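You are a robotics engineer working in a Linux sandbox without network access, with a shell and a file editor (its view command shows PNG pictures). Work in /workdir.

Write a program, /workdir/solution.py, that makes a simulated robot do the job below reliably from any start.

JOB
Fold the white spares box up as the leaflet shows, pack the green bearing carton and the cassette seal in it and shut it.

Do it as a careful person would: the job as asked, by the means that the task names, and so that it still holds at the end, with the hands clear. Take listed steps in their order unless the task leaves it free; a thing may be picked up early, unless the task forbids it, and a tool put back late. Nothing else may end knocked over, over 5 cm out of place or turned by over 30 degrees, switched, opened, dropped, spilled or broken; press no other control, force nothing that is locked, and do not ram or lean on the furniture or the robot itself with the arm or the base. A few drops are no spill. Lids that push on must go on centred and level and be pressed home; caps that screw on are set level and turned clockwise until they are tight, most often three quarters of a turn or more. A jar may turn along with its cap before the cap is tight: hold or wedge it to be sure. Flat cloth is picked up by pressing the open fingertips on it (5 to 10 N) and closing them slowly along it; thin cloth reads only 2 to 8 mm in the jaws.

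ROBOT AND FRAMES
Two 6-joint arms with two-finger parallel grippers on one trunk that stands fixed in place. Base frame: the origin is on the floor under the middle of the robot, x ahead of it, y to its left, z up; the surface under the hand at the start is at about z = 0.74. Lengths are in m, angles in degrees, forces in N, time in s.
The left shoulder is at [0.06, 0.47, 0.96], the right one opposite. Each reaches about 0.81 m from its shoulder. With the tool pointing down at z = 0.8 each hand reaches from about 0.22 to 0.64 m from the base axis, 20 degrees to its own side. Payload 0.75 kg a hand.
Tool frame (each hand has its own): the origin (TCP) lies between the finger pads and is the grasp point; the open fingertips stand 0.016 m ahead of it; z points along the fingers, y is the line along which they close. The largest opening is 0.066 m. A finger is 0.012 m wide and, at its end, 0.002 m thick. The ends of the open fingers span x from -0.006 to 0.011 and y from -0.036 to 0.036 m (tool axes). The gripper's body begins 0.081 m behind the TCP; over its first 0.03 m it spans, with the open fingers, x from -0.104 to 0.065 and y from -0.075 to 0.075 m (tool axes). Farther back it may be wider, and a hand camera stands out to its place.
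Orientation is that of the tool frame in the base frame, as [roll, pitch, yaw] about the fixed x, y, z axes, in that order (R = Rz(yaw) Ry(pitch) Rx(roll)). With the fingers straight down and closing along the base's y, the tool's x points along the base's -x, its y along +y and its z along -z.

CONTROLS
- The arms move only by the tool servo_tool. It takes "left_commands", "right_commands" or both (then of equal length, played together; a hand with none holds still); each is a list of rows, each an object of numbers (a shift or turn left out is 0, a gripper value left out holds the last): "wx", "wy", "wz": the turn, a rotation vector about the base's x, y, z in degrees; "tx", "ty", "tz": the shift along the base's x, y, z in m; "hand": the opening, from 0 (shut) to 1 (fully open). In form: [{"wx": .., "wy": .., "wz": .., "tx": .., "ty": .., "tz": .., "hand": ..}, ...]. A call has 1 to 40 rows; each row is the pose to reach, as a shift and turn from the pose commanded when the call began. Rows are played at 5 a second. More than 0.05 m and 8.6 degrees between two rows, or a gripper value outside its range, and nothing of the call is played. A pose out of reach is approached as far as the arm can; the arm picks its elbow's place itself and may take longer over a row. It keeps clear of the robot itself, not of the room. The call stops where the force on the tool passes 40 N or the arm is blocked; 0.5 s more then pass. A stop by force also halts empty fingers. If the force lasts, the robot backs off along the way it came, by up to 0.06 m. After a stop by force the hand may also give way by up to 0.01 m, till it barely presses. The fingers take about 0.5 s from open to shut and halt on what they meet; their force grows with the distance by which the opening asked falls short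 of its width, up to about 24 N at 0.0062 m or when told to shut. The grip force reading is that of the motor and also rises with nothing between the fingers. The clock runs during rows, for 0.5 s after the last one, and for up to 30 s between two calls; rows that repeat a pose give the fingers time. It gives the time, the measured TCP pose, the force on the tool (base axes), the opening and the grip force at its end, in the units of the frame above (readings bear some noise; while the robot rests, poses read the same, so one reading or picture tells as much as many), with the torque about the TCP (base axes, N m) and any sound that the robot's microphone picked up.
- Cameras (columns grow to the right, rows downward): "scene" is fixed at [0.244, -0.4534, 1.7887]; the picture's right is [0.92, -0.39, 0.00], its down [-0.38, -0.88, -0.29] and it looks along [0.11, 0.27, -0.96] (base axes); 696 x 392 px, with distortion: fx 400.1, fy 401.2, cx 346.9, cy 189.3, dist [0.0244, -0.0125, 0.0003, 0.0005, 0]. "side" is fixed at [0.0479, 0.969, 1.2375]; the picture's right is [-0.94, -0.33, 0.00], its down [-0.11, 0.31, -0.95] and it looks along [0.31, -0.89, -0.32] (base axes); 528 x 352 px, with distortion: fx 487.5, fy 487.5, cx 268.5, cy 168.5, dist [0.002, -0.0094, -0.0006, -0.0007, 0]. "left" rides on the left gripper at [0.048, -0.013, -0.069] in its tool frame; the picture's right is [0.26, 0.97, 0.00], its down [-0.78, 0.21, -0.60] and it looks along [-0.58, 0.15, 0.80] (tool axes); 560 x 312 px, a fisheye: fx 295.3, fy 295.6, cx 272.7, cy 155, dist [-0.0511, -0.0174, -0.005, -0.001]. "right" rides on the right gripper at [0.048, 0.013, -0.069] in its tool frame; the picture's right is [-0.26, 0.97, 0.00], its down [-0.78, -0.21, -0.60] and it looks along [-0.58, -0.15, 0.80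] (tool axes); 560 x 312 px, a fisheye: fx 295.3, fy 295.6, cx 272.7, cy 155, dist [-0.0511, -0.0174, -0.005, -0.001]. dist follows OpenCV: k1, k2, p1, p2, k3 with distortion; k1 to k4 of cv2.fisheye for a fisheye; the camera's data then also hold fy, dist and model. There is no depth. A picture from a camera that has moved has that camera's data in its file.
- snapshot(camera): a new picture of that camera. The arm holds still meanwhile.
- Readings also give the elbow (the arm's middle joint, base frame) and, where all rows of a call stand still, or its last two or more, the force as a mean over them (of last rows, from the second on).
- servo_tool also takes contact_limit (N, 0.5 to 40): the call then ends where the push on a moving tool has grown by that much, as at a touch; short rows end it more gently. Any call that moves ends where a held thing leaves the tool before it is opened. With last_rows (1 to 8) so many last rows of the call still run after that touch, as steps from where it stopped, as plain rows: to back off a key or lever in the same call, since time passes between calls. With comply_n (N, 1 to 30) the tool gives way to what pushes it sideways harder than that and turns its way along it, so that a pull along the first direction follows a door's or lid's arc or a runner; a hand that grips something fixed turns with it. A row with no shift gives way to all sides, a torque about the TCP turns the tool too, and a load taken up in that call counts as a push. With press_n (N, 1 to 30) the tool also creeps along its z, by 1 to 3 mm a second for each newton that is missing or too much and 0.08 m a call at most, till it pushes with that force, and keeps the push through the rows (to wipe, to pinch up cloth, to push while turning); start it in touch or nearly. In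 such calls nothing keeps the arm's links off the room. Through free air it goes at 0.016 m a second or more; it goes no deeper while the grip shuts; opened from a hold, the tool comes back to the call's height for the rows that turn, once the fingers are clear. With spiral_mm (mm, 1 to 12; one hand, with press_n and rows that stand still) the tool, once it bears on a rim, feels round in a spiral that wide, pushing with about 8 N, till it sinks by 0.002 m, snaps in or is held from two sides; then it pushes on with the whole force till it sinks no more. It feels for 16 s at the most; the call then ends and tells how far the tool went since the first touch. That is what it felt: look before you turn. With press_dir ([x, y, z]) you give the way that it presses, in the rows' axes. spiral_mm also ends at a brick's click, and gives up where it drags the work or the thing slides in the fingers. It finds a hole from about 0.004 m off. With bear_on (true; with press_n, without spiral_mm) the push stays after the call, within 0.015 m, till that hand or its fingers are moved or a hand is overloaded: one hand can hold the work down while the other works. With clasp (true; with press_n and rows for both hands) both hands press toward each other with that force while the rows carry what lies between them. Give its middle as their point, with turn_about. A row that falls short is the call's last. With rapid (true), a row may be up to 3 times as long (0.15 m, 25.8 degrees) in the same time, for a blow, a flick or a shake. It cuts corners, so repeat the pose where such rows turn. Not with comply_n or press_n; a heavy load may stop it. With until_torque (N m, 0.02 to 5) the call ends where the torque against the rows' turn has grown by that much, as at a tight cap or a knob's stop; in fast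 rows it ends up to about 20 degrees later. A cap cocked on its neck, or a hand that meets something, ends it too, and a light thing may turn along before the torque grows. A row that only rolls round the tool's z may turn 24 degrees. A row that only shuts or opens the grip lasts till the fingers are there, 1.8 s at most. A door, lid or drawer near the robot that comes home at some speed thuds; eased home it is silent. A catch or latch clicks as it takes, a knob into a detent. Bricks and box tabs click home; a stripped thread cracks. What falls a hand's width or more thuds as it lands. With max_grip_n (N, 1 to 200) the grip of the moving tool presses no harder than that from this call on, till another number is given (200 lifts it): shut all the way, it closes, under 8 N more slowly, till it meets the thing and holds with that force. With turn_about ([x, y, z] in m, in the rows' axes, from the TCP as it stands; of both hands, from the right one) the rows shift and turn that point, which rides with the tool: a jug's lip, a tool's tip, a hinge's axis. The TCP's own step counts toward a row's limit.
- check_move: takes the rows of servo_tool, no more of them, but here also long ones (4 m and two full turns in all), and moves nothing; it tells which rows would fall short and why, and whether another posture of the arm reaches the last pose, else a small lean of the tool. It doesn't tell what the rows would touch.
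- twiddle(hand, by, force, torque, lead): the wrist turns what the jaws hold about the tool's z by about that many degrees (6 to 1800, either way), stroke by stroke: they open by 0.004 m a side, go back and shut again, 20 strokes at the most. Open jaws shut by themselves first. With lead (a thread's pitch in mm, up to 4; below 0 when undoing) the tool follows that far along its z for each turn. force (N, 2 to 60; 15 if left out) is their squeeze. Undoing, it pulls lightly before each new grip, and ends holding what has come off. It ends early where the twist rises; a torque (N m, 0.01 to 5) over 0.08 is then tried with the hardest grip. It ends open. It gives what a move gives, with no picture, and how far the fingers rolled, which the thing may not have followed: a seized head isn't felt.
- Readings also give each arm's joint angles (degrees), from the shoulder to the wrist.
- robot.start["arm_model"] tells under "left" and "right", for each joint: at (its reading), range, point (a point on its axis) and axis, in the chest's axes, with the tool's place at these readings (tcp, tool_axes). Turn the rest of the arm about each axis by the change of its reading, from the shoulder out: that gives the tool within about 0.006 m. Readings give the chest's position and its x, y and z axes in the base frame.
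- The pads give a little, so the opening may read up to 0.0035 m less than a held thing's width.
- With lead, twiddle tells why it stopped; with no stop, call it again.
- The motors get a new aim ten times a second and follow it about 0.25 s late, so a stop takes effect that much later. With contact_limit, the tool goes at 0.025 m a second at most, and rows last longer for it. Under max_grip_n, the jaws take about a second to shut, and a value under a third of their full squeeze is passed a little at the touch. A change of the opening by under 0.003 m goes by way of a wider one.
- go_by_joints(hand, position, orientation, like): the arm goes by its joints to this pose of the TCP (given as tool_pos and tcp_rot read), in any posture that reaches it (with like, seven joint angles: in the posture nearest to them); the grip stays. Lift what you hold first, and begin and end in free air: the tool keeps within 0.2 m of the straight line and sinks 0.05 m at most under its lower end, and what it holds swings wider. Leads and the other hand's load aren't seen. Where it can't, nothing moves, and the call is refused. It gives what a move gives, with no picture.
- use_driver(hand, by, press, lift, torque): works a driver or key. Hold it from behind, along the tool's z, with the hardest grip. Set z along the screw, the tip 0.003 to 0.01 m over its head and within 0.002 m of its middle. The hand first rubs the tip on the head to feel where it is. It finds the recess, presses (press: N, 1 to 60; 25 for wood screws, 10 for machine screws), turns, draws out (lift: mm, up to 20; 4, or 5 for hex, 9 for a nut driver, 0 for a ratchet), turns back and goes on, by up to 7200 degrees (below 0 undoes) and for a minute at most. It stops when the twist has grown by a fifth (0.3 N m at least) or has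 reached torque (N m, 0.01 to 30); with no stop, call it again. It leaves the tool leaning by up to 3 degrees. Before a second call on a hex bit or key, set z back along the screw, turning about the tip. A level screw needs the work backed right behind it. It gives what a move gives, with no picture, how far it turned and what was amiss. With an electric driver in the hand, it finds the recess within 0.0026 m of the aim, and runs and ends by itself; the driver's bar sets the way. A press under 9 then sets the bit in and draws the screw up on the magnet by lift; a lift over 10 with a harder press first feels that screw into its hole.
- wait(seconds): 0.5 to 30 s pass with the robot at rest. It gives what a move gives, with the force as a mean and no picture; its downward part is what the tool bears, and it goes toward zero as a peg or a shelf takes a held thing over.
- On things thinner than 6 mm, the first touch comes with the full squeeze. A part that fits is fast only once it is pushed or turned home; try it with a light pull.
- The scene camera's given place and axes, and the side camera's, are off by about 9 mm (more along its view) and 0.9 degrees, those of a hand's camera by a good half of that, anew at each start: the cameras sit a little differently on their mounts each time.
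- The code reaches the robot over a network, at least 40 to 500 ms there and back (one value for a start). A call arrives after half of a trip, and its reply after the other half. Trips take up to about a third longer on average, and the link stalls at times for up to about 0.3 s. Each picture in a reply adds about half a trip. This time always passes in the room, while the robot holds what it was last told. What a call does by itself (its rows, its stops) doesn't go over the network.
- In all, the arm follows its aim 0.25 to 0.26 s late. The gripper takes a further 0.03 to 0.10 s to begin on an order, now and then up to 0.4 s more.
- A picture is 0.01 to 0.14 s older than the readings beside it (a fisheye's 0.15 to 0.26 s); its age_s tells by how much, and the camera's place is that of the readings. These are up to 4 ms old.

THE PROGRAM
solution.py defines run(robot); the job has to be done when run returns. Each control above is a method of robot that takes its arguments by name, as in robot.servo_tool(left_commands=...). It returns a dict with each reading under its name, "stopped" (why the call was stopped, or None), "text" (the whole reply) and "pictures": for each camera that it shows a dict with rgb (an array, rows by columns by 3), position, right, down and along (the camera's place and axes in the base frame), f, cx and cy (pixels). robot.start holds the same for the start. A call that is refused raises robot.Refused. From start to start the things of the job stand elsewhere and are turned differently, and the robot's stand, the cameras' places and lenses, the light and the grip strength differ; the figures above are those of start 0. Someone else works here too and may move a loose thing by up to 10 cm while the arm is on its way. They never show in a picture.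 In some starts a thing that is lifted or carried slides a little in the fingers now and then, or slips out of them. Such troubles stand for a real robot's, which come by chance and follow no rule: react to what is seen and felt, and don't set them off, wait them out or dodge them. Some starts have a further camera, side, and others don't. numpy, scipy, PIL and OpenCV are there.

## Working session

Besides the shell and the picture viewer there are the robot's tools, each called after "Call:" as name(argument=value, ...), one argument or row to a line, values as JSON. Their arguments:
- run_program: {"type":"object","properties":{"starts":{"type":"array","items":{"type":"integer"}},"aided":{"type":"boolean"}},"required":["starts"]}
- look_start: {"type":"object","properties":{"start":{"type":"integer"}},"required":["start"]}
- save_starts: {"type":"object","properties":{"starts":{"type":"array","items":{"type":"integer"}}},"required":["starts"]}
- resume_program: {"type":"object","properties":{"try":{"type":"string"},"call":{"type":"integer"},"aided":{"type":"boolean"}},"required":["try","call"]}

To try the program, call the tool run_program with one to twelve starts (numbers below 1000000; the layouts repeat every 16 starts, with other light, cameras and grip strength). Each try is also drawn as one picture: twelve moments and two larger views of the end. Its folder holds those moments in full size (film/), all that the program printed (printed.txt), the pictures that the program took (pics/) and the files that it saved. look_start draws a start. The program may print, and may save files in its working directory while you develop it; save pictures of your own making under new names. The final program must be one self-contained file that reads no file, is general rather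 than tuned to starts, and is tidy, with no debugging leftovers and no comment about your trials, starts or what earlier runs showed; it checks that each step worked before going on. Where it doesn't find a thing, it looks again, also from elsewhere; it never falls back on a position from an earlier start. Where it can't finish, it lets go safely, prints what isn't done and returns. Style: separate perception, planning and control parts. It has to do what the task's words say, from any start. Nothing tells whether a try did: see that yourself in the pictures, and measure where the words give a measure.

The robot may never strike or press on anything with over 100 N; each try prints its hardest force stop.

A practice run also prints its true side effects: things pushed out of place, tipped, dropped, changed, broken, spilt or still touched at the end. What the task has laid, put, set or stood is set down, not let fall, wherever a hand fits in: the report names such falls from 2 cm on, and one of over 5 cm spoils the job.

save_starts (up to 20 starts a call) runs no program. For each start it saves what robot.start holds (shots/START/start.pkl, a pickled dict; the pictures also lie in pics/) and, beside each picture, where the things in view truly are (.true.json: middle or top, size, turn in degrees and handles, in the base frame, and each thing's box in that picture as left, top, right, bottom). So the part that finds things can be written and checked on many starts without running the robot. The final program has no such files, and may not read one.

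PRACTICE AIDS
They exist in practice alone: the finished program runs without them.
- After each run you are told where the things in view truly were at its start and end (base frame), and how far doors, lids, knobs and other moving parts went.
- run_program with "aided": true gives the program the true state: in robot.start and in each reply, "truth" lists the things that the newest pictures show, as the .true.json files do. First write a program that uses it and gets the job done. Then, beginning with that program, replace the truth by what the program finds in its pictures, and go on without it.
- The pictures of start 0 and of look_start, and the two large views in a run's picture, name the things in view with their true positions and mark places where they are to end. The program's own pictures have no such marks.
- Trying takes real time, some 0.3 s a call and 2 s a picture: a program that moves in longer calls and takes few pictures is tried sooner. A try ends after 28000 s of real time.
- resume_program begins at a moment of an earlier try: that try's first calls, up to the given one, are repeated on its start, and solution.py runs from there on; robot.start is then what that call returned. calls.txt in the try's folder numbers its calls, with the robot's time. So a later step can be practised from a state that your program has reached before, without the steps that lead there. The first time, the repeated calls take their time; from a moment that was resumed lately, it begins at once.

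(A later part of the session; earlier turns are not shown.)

```bash
cd /workdir; cmp solution.py tmp/final_067.py && echo same; wc -l dev/*.py solution.py; grep -n "DEV" dev/[a-f]_*.py | head -30; ls runs | tail -5
```

```text
same
   190 dev/a_geom.py
   114 dev/b_box.py
   119 dev/base.py
    48 dev/boxm.py
     6 dev/build.py
   539 dev/c_percept.py
  2077 dev/core.py
   172 dev/d_control.py
   166 dev/dbg.py
   554 dev/e_plan.py
   508 dev/f_task.py
    58 dev/fake.py
    21 dev/tools.py
  2069 solution.py
  6641 total
dev/c_percept.py:5:import os; L1,L2,W1=eval(os.environ.get("LL","0.7,0.4,0.7"))  # DEV
dev/c_percept.py:146:        self.quality = best[0]  # DEV
dev/c_percept.py:439:        self.agree = agree  # DEV
dev/d_control.py:64:        self.reply = robot.start  # DEV
dev/d_control.py:68:        self.reply = reply  # DEV
dev/e_plan.py:142:        self.least_room = best[2]  # DEV
067_start107
067_start108
067_start109
067_start110
067_start111
```

```bash
cd /workdir; ls runs/067_start100 runs/067_start100/film; cat dev/f_task.py
```

```text
runs/067_start100:
calls.txt
film
film.png
pics
printed.txt
solution.py

runs/067_start100/film:
00_0s.png
01_127s.png
02_379s.png
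03_623s.png
04_820s.png
05_938s.png
06_1083s.png
07_1230s.png
08_1345s.png
09_1397s.png
10_1427s.png
11_1490s.png
# ======================================================================================
# Looking and reaching, as all steps share them
# ======================================================================================

class Cell:
    """The robot at its table."""

    def __init__(self, robot):
        self.arms = {hand: Arm(hand, robot.start) for hand in HANDS}
        self.tracker = Tracker(self.arms)
        self.motion = Motion(robot, self.arms, self.tracker)
        self.plan = Handgrips(self.arms, self.tracker)
        self.carton = Item("bearing carton", 0.056, 0.020, square=True)
        self.seal = Item("cassette seal", 0.053, 0.016, square=False)
        self.tray = None

    def picture(self, name):
        return self.tracker.take_in(name, self.motion.call("snapshot", camera=name)["pictures"][name])

    def expect(self, sigma, **angles):
        for crease, angle in angles.items():
            self.tracker.expect(crease, angle, sigma)

    def travel(self, hand, way, tolerance=None):
        self.motion.go(tolerance=tolerance, **{hand: self.plan.route(hand, way)})

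    def let_go(self, *hands, by=0.03 * EZ):
        """Take the load off where the fingertips now are, and draw them away."""
        tips = {hand: self.motion.pose(hand)[0] for hand in hands}
        self.motion.move(speed=0.06, free=hands, **{hand: [Way(tip + 0.1 * by, push=np.zeros(3)), Way(tip + by)]
                                                    for hand, tip in tips.items()})

    def draw_back(self):
        """After a setback: open the jaws, and draw the fingers out of whatever they are in."""
        for hand, arm in self.arms.items():
            tip, R = self.motion.pose(hand)
            if self.plan.room_at(hand, Way(tip, R, arm.width)) < 8:
                with suppress(Setback):
                    self.motion.move(**{hand: [Way(tip, R, min(arm.width + 0.016, FULL_OPEN), np.zeros(3), pause=0.6)]})
                    self.let_go(hand, by=0.01 * EZ - 0.05 * R[:, 2])

    def park(self):
        """Take both hands out of the scene camera's way, the one with more room first."""
        def room(hand):
            return self.plan.room_at(hand, Way(*self.motion.pose(hand), self.arms[hand].width))

        for number in range(4):
            try:
                for hand in sorted(HANDS, key=room, reverse=number % 2 == 0):
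                    if np.linalg.norm(self.motion.pose(hand)[0] - self.plan.park(hand).tip) > 0.03:
                        self.travel(hand, self.plan.park(hand))
                return
            except Setback:
                self.draw_back()
        raise GiveUp("the hands cannot get clear")

    def furnish(self, but=None):
        """Tell the planner where the tray and the items are, but for the item to be taken."""
        things = [item.block() for item in (self.carton, self.seal) if item.place is not None and item is not but]
        self.plan.furnish(self.tray, things + [self.tray] * (self.tray is not None and but is None))

    def calibrate(self):
        """Find the blank, and by it the errors of the arms and cameras; say whether all views agree."""
        tracker, plan, shares = self.tracker, self.plan, []
        self.motion.go(**{hand: [plan.park(hand)] for hand in HANDS})
        tracker.reset()
        camera = self.picture("scene")
        if tracker.find_blank(camera) < 0.6:
            return False
        self.tray = find_tray(camera)
        self.furnish()
        for hand, views in (("right", [((0, -120), 20, 0.30), ((0, 0), 85, 0.24), ((60, -140), -25, 0.20)]),
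                            ("left", [((0, 60), -55, 0.30), ((-30, 80), -110, 0.22), ((50, 120), -10, 0.20)])):
            for number, (spot, yaw, distance) in enumerate(views):
                self.travel(hand, plan.view(hand, plan.at(*spot, 0), distance, range(yaw - 40, yaw + 41, 20),
                                            lambda sight: 8 * sight[2] + abs(wrap(bearing_of(sight) - yaw)) / 60))
                camera = self.picture(hand)
                tracker.fit_fingers(camera)
                shares.append(share(tracker.fit_box([camera], 0.04 if number == 0 else 0.023)))
            self.park()
        place, camera = tracker.x[PLACE], self.picture("scene")
        tracker.estimate([camera], {})
        self.tray = find_tray(camera)
        self.note_items(camera)
        return min(shares) > 0.45 and np.linalg.norm((tracker.x[PLACE] - place)[:2]) < 0.004

    def note_items(self, camera):
        for item in (self.carton, self.seal):
            item.find(camera, self.plan.work_limits)
        self.furnish()

    def survey(self, doubts):
        """With the hands clear, find the box and the creases in `doubts` {crease: (least, intended, most)}."""
        tracker, sights = self.tracker, []
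        self.park()
        tracker.loosen(0.008, 3, 2)
        scene, crease = self.picture("scene"), next(iter(doubts), None)
        edges = tracker.estimate([scene], doubts)
        self.note_items(scene)
        while len(sights) < 2 and (share(edges, crease) < 0.55 or crease and tracker.spread(crease)[0] > 1.2):
            with suppress(Setback):
                self.travel("right", self.plan.view_of(crease or "floor", sights))
            camera = self.picture("right")
            sights.append(camera.axes[:, 2])
            edges = tracker.estimate([scene, camera], doubts)
        self.park()
        if share(edges) < 0.35:
            raise GiveUp("the box is not to be seen")

    def peek(self, hand, doubts=None, item=None):
        """Check through the scene's and a hand's camera that nothing has moved, and find where that hand is."""
        tracker, place = self.tracker, self.tracker.x[PLACE]
        tracker.loosen(0.002, 0.6, 0.5)
        cameras = [self.picture("scene"), self.picture(hand)]
        edges = tracker.estimate(cameras, doubts or {})
        if share(edges) < 0.35 or (np.abs(tracker.x[PLACE] - place) > (0.016, 0.016, 5)).any():
            raise Setback("the box is not where it was")
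        if item and not item.find(cameras[1], self.plan.work_limits, 0.025):
            raise Setback(f"the {item.name} is not where it was")

    def approach(self, hand, planner, **checks):
        """Go to where a plan begins, looking again on the way; return the rest of the plan as it is then."""
        first = planner()[0]
        higher = first.by(max(TABLE_Z + 0.075 - first.tip[2], 0) * EZ * ("item" not in checks))
        self.travel(hand, max(higher, first, key=lambda way: min(self.plan.room_at(hand, way), 8)))
        self.peek(hand, **checks)
        first, *ways = planner()
        self.travel(hand, first, 0.002)
        return ways

    def hold(self, hand, spots, force, others=(), states=()):
        """Press the box down on one of the spots."""
        ways = self.approach(hand, lambda: self.plan.pin(hand, spots, force, others, states))
        self.motion.move(speed=0.05, **{hand: ways})
        self.motion.ease(hand)

    def slip_under(self, hand, outside, *ways):
        """Feel for the table, and slide a fingertip just above it under a raised edge. Return the waypoints,
        shifted to where the table is felt."""
        self.motion.move(speed=0.04, **{hand: [Way(outside.tip - 0.003 * EZ, push=-4 * EZ)]})
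        rise = (self.motion.pose(hand)[0][2] - outside.tip[2] + 0.003) * EZ
        ways = [outside.by(rise, push=np.zeros(3))] + [way.by(rise) for way in ways]
        self.motion.move(speed=0.05, **{hand: ways[:4]})
        return ways

    def catch_edge(self, hand, outside, *ways):
        """Slide a fingertip along the table against a flat edge and lift that a little by friction. Return the
        waypoints, shifted to where the edge is felt, or None if the finger has slid over it."""
        motion, inward, down = self.motion, unit(ways[0].tip - outside.tip), 7
        motion.move(speed=0.04, **{hand: [Way(outside.tip - 0.001 * EZ, push=-down * EZ)]})
        drop = min(motion.pose(hand)[0][2] - outside.tip[2], 0.004) * EZ
        motion.move(speed=0.02, **{hand: [Way(ways[0].tip + drop, push=down * (0.6 * inward - EZ)),
                                          Way(push=ways[0].push * [1, 1, 0] + inward - down * EZ)]})
        shift = motion.pose(hand)[0] - ways[0].tip
        if shift @ inward < 0.01:
            ways = [way.by(shift + max(-0.002 - shift @ inward, 0) * inward) for way in ways]
            motion.move(speed=0.05, **{hand: ways[:3]})
            if (motion.pose(hand)[0] - ways[2].tip) @ inward < 0.012:
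                return [outside, *ways]
        self.let_go(hand, by=0.015 * EZ)
        return None

    def lift_edge(self, hand, planner):
        """Get a finger under or against an edge, and lift it the first stretch; return all waypoints."""
        for _ in range(7):
            ways = self.approach(hand, planner)
            ways = (self.slip_under if ways[1].push is None else self.catch_edge)(hand, *ways)
            if ways:
                return ways
        raise Setback("the fingertip slides over the edge")

    def take_side(self, planner):
        """Grip a side wall with the right hand; return the waypoints that carry it."""
        astride, *ways = self.approach("right", planner)
        self.motion.move(speed=0.08, right=[astride, ways[0].by(width=0.012, push=-2 * EZ), Way(width=0.0, pause=0.5)])
        return ways

    def leave_side(self):
        self.motion.move(right=[Way(width=0.03, push=np.zeros(3), pause=0.3)])
        self.let_go("right", by=0.055 * EZ)

    def find_item(self, item):
        """Look for an item with the left hand's camera: where it was last seen, then from place to place."""
        plan = self.plan
        spots = [] if item.place is None else [item.place[:2]]
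        spots += [] if self.tray is None else [self.tray[0][:2]]
        for spot in spots + [plan.at(0, 30, 0)[:2], (0.38, 0.12), (0.55, 0.12), (0.45, 0.28)]:
            with suppress(Setback):
                self.travel("left", plan.view("left", np.array([*spot, TABLE_Z]), 0.3, range(-90, 31, 20)))
                if item.find(self.picture("left"), plan.work_limits):
                    return
        raise GiveUp(f"the {item.name} is not to be found")


# ======================================================================================
# The job
# ======================================================================================

Step = namedtuple("Step", "name station action look measure wanted least")
TRIES = 10
LOCKED = {"front": 89.5, "rim": 86, "inner": 93, "far": 89, "near": 89, "far front ear": 90, "near front ear": 90}


class Job(Cell):
    """The leaflet's steps. Each is checked in pictures, and done again where it falls short."""

    locked = pressed_home = False

    def steps(self):
        angle, sprung = self.tracker.angle, {"back": (15, 37, 55), "lid": (5, 20, 42)}

        def look(**doubts):
            return lambda: self.survey(doubts)

        def fold(name, station, action, crease, span, wanted, least, others={}):
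            return Step(name, station, lambda again: action(crease, again), look(**{crease: span}, **others),
                        lambda: angle(crease), wanted, least)

        def pack(item, spots):
            return Step(f"pack the {item.name}", "packing", lambda again: self.pack(item, spots), look(),
                        lambda: self.inside(item), 0, -4)

        sides, ears = ("far", "near"), ("far back ear", "near back ear", "far front ear", "near front ear")
        return [
            fold("crease the near side", "sides", self.start_side, "near", (0, 19, 40), 12, 10),
            fold("crease the far side", "sides", self.start_side, "far", (0, 20, 40), 12, 10, {"near": (5, 19, 40)}),
            *[fold(f"raise the {side} side", "sides", self.fold_side, side, (5, 87, 100), 83, 76,
                   {ear: (-20, -1, 5) for ear in ears if side in ear}) for side in sides],
            *[fold(f"fold in the {ear}", "ears", self.fold_ear, ear, (-10, 85, 110), 80, 68) for ear in ears[:2]],
            *[fold(f"fold in the {ear}", "ears", self.fold_ear, ear, (-10, 77, 110), 71, 62) for ear in ears[2:]],
            fold("raise the front wall", "ears", self.raise_front, "front", (0, 50, 70), 40, 30,
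                 {"rim": (0, 2, 20), "inner": (0, 2, 25)}),
            Step("roll the inner wall over until its tabs click", "walls", self.roll_over, self.check_wall,
                 lambda: self.locked, 1, 1),
            Step("crease the lid", "walls", self.start_lid, look(lid=(0, 12, 30), back=(0, 1, 20), flap=(0, 1, 10)),
                 lambda: angle("back") + angle("lid"), 8, 6),
            fold("raise the back wall", "walls", self.raise_back, "back", (0, 36, 60), 27, 20,
                 {"lid": (0, 20, 50), "flap": (0, 2, 20)}),
            *[fold(f"fold in the {wing}", station, self.fold_wing, wing, (0, 89, 110), 85, 80,
                   {**sprung, "flap": (-25, -5, 5)})
              for wing, station in (("far wing", "wing"), ("near wing", "packing"))],
            Step("fold in the flap", "packing", self.fold_flap, look(flap=(-25, 53, 60), **sprung),
                 lambda: min(angle("flap") + 6, angle("back") + 14, angle("lid") + 31), 42, 30),
            pack(self.carton, [(20, -20), (28, -8), (32, -2), (40, 31), (34, 20)]),
            pack(self.seal, [(-18, 48), (-26, 46), (-32, 38), (-38, 31), (-30, 14), (30, 45)]),
            Step("shut the lid", "packing", self.shut, self.check_lid,
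                 lambda: self.pressed_home * (angle("back") + angle("lid")), 162, 162)]

    def attempt(self, action, look):
        try:
            action()
        except Setback as setback:
            print(f"setback: {setback}")
            self.draw_back()
        look()

    def carry_out(self, step):
        for again in range(TRIES):
            if step.measure() >= (step.wanted if again < 2 else step.least):
                return
            goal = self.plan.station(step.station)
            for _ in range(3):
                if (np.abs(self.tracker.x[PLACE] - goal) > (0.014, 0.014, 5)).any():
                    self.attempt(lambda: self.move_box(goal), lambda: self.survey({}))
            self.attempt(lambda: step.action(again), step.look)
        if step.measure() < step.least:
            raise GiveUp(f"{TRIES} tries were not enough to {step.name}")

    def run(self):
        to_do = self.steps()
        try:
            for _ in range(3):
                with suppress(Setback):
                    if self.calibrate():
                        break
            else:
                raise GiveUp("the flat blank is not to be seen clearly")
            while to_do:
                self.carry_out(to_do[0])
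                to_do.pop(0)
            print("The box is folded, packed and shut.")
        except (GiveUp, Setback, self.motion.robot.Refused) as reason:
            print(f"Stopped: {reason}. Not done: {'; '.join(step.name for step in to_do)}.")
            with suppress(GiveUp, self.motion.robot.Refused):
                self.draw_back()
                self.park()

    def move_box(self, goal):
        """Slide the box to `goal`: by a side wall once one stands, before that under a fingertip of each hand."""
        plan, motion, tracker = self.plan, self.motion, self.tracker
        spots = [(s, y) for y in (-20, 20) for s, side in ((-1, "near"), (1, "far")) if tracker.angle(side) > 60]
        if spots:
            ways = self.take_side(lambda: plan.side_grip(spots, np.linspace([*tracker.x[PLACE], 0], [*goal, 0], 6)))
            motion.move(speed=0.06, spin=15, right=ways)
            tracker.forget(PLACE, goal, [0.006, 0.006, 3])
            self.leave_side()
        else:
            paths = {hand: self.approach(hand, lambda: plan.drag(hand, goal)) for hand in HANDS}
            motion.move(speed=0.05, **{hand: [ways[0], Way(push=-8 * EZ)] for hand, ways in paths.items()})
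            longest = max(np.linalg.norm(ways[-1].tip - ways[0].tip) for ways in paths.values())
            motion.together(1 + longest / 0.05, **{hand: ways[1:] for hand, ways in paths.items()})
            tracker.forget(PLACE, goal, [0.006, 0.006, 3])
            self.let_go(*HANDS)

    def start_side(self, side, again):
        """Give a side's crease its first set: pin the side and tip the rest of the blank up about it."""
        plan, motion = self.plan, self.motion
        holder, lifter, x, along, angle = {"near": ("left", "right", -111, 65, 42),
                                           "far": ("right", "left", 111, 70, 50)}[side]
        angle += 3 * min(again, 2)
        self.hold(holder, [(x, along + 20, TOP), (x, along, TOP)], 19,
                  states=[plan.tipped(side, 0), plan.tipped(side, angle)])
        ways = self.lift_edge(lifter, lambda: plan.tip_up(side, lifter, along, angle))
        with suppress(Setback):
            motion.move(speed=0.05, **{lifter: [*ways[4:], Way(pause=6), *ways[7:2:-1]]})
        self.let_go(holder)
        below = [way.by(push=np.zeros(3)) for way in ways if way.tip[2] < motion.pose(lifter)[0][2] + 0.005]
        motion.move(speed=0.05, **{lifter: [*below[:0:-1], ways[0].by(push=np.zeros(3))]})
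        self.let_go(lifter)

    def fold_side(self, side, again):
        ways = self.approach("right", lambda: self.plan.side_fold(side, 144 + min(2 * again, 3)))
        self.motion.move(speed=0.04, right=ways[:3])
        self.motion.move(speed=0.015, right=[ways[3].by(pause=0.4), *ways[4:8]])
        self.motion.move(speed=0.04, spin=20, right=[*ways[8:], Way(pause=12 + 6 * min(again, 3)), *ways[-2:-9:-1]])
        self.tracker.expect(side, 87, 5)
        self.leave_side()

    def fold_ear(self, ear, again):
        plan, most = self.plan, (151 if "back" in ear else 136) + 4 * min(again, 2)
        spots = {"far front ear": [(-70, 190), (-60, 135), (-30, 190)],
                 "near front ear": [(70, 192), (40, 192)]}.get(ear, [(0, 185), (-40, 185), (0, 135)])
        self.hold("left", [(*spot, TOP) for spot in spots], 10, plan.ear_fold(ear, most)[1:16:3])
        ways = self.approach("right", lambda: plan.ear_fold(ear, most))
        self.motion.move(speed=0.07, right=[*ways, Way(width=0.024, pause=0.3)])
        self.tracker.expect(ear, most - 60, 8)
        self.let_go(*HANDS, by=0.05 * EZ)

    def raise_front(self, crease, again):
        """Lift the box a little by its near side, get a finger under the front's edge, and raise the front wall."""
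        plan, motion, place = self.plan, self.motion, self.tracker.x[PLACE]
        spots, others = [(-1, y) for y in (30, 10, -10, -30)], plan.front_raise()[1::2]
        places = [(*place, 0), (*place, 0.03 + 0.005 * min(again, 3))]
        down, up = self.take_side(lambda: plan.side_grip(spots, places, others))
        outside, *ways = self.approach("left", plan.front_raise)
        motion.move(speed=0.05, right=[up.by(push=EZ)], left=[outside])
        motion.move(speed=0.05, left=ways[:1])
        motion.move(speed=0.04, left=ways[1:2], right=[down.by(push=-8 * EZ)])
        motion.move(speed=0.06, left=[*ways[2:], Way(pause=6), *ways[:2:-1]])
        self.tracker.expect(crease, 50, 8)
        self.let_go("left", by=plan.axes() @ [0, 0.02, 0.04])
        self.leave_side()

    def roll_over(self, again):
        """Roll the inner wall over, clamp the double wall and bring its tabs home."""
        plan, motion, arm = self.plan, self.motion, self.arms["left"]
        self.hold("right", [(-20, y, TOP) for y in (-20, -40, -60)], 16, plan.roll()[:2:-2])
        ways = self.approach("left", plan.roll)
        motion.clicks = 0
        for part in (ways[:-5], ways[-5:-4], [*ways[-4:], Way(width=0.0, pause=0.8)]):
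            motion.move(speed=0.04, left=part)
        for _ in range(3):  # Tabs that have jammed on the floor come free as the jaws take a new, lighter grip.
            if 0.014 <= arm.width < 0.022 and motion.pose("left")[0][2] < ways[-1].tip[2] + 0.005:
                motion.move(left=[Way(width=arm.width + 0.012, push=2 * EZ, pause=0.3), Way(width=0.0, pause=0.8)])
        self.expect(2, front=90, rim=68, inner=111)
        for _ in range(3):
            if arm.width < 0.014 and not motion.clicks:
                self.let_go("right", by=0.05 * EZ)
                self.tracker.loosen(0.004, 1)
                self.press_tabs()
        with suppress(Setback):
            motion.move(left=[Way(push=np.zeros(3)), Way(width=0.05, pause=0.3)])
        self.expect(4, **LOCKED if motion.clicks else {"front": 51, "rim": 34, "inner": 72})
        self.let_go(*HANDS, by=0.05 * EZ)

    def check_wall(self):
        """The double wall is locked if its tabs were heard and it is seen to stand by itself."""
        if self.motion.clicks:
            self.expect(FAST / 2, **LOCKED)
            self.survey({"front": (45, 89.5, 92)})
            self.locked = self.tracker.angle("front") > 70
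        if self.locked:
            self.expect(FAST / 2, **LOCKED)
        else:
            self.survey({"front": (46, 51, 55), "rim": (0, 34, 52), "inner": (0, 72, 80)})

    def press_tabs(self):
        """Press on the double wall's top and ease the jaws, so that the tabs slide along the floor into their slots."""
        motion, (touch, press) = self.motion, self.approach("right", self.plan.ridge_press)
        motion.move(speed=0.05, right=[touch, press])
        for force in (14, 18, 21, 23):
            if motion.pose("right")[0][2] < touch.tip[2] - 0.012:
                return
            if np.linalg.norm(self.arms["right"].force) < 31:
                motion.move(right=[Way(push=-force * EZ)])
        for width in (4, 6, 8, 9, 10, 11, 12, 0, 9, 11, 13, 0):
            if motion.clicks < 2:
                motion.move(left=[Way(width=width / 1000, pause=0.5)])

    def hold_floor(self, planner):
        """Pin the floor with the left hand, beside what is packed and out of the way of the right hand's plan."""
        spots = [(35, 45), (-45, 0), (-45, 55)] if self.carton.handled else [(-10, 30), (-30, 40), (-40, 55)]
        states = [self.tracker.frames(), self.tracker.frames(back=91, lid=30)]
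        self.hold("left", [(*spot, TOP) for spot in spots], 16, planner()[::-3], states)

    def start_lid(self, again):
        self.hold_floor(self.plan.lid_start)
        ways = self.lift_edge("right", self.plan.lid_start)
        self.motion.move(speed=0.06, right=[*ways[4:], Way(pause=3 + 3 * min(again, 3)), *ways[-2:2:-1]])
        self.expect(5, lid=12)
        self.let_go("right", by=-0.04 * self.plan.axes()[:, 1])
        self.let_go("left", by=0.06 * EZ)

    def lead_lid(self, planner, **rests):
        """Take hold of the lid, lead it, and let it go where it comes to rest."""
        self.hold_floor(planner)
        self.motion.move(speed=0.08, right=[*self.approach("right", planner),
                                            Way(width=0.036, push=np.zeros(3), pause=0.3)])
        self.expect(5, back=37, lid=20, **rests)
        self.let_go("right", by=-0.055 * self.motion.pose("right")[1][:, 2])
        self.let_go("left", by=0.06 * EZ)

    def raise_back(self, crease, again):
        self.lead_lid(self.plan.back_raise)

    def fold_wing(self, wing, again):
        self.lead_lid(lambda: self.plan.wing_fold(wing, 158 + 2 * min(again, 2)), **{wing: 89})

    def fold_flap(self, again):
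        self.lead_lid(self.plan.flap_fold, flap=53)

    def inside(self, item):
        """How far (mm) an item lies inside the part of the floor that wings and flap leave free."""
        if item.place is None or not item.handled:
            return -np.inf
        corners = self.plan.local(item.outline @ rot_z(item.place[2]).T + [*item.place[:2], 0])
        return (np.array([87, 81]) - np.abs(corners[:, :2])).min()

    def pack(self, item, spots):
        plan, motion, arm = self.plan, self.motion, self.arms["left"]

        def held():
            return -0.009 < arm.width - item.size < 0.005

        self.find_item(item)
        self.furnish(but=item)
        take, *carry, put = self.approach("left", lambda: plan.packing(item, spots), item=item)
        item.handled = True
        motion.move(speed=0.06, left=[take, Way(width=0.0, pause=0.6)])
        try:
            for part in (carry[:1], carry[1:]):
                if not held():
                    raise Setback(f"the {item.name} is not in the jaws")
                motion.move(speed=0.08, left=part)
            self.peek("left")
        except Setback:
            if held():
                motion.move(speed=0.08, left=[Way(motion.pose("left")[0] + 0.01 * EZ), carry[0].by(0.04 * EZ)])
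                self.set_down(take)
            raise
        self.set_down(put)
        item.place = put.tip * [1, 1, 0] + bearing_of(put.R[:, 1]) * EZ
        if not item.find(self.picture("left"), plan.work_limits, 0.03):
            item.place = None

    def set_down(self, way):
        self.motion.move(speed=0.05, left=[way.by(width=0.0), Way(push=-3 * EZ), Way(width=FULL_OPEN, pause=0.5)])
        self.let_go("left", by=0.07 * EZ)

    def shut(self, again):
        """The right hand swings the lid over and holds the back wall; the left tucks the flap in and presses home."""
        plan, motion, tracker, self.pressed_home = self.plan, self.motion, self.tracker, False
        if tracker.angle("back") < 22:  # The lid lies too low for a finger to get behind it.
            return self.fold_flap(again)
        tracker.expect("flap", min(tracker.angle("flap"), 54), FAST / 2)  # A finger must not get inside the flap.
        ways = self.approach("left", lambda: plan.front_stop(plan.lid_swing([plan.park("left")])[-3:]))
        motion.move(speed=0.04, left=ways)
        ways = self.approach("right", plan.lid_swing)
        motion.move(speed=0.05, right=ways)
        if motion.pose("right")[0][2] < ways[-1].tip[2] - 0.009:
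            raise Setback("the lid has not come along")
        motion.settle(0.002, 2, right=ways[-1].tip)
        self.let_go("left", by=plan.axes() @ [0, 0.04, 0.01])
        tracker.expect("back", 89, 1)
        tracker.expect("lid", max(53, tracker.angle("lid") + 3), 4)
        for way in self.approach("left", plan.tuck, doubts={"lid": (40, 53, 72)}):
            motion.move(speed=0.04, left=[way], right=[Way(push=-way.push * [1, 1, 0])])
            if motion.pose("left")[0][2] > way.tip[2] + 0.012:
                raise Setback("the lid does not come down")
        motion.move(left=[Way(push=-(5 + 3 * min(again, 2)) * EZ, pause=8)])
        if motion.pose("left")[0][2] < way.tip[2] - 0.018:
            raise Setback("the finger has missed the lid")
        self.expect(3, back=88, lid=94, flap=86)
        self.pressed_home = True
        self.let_go("right", by=plan.axes() @ [0, -0.03, 0.04])
        motion.call("wait", seconds=5)
        self.let_go("left", by=0.05 * EZ)

    def check_lid(self):
        if self.pressed_home:
            self.survey({"lid": (45, 94, 98), "back": (45, 88, 92), "flap": (0, 86, 100)})
        else:
            self.expect(5, back=48, flap=50)
            self.survey({"lid": (0, 50, 62), "back": (0, 48, 60), "flap": (0, 50, 70)})


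def run(robot):
    Job(robot).run()
```

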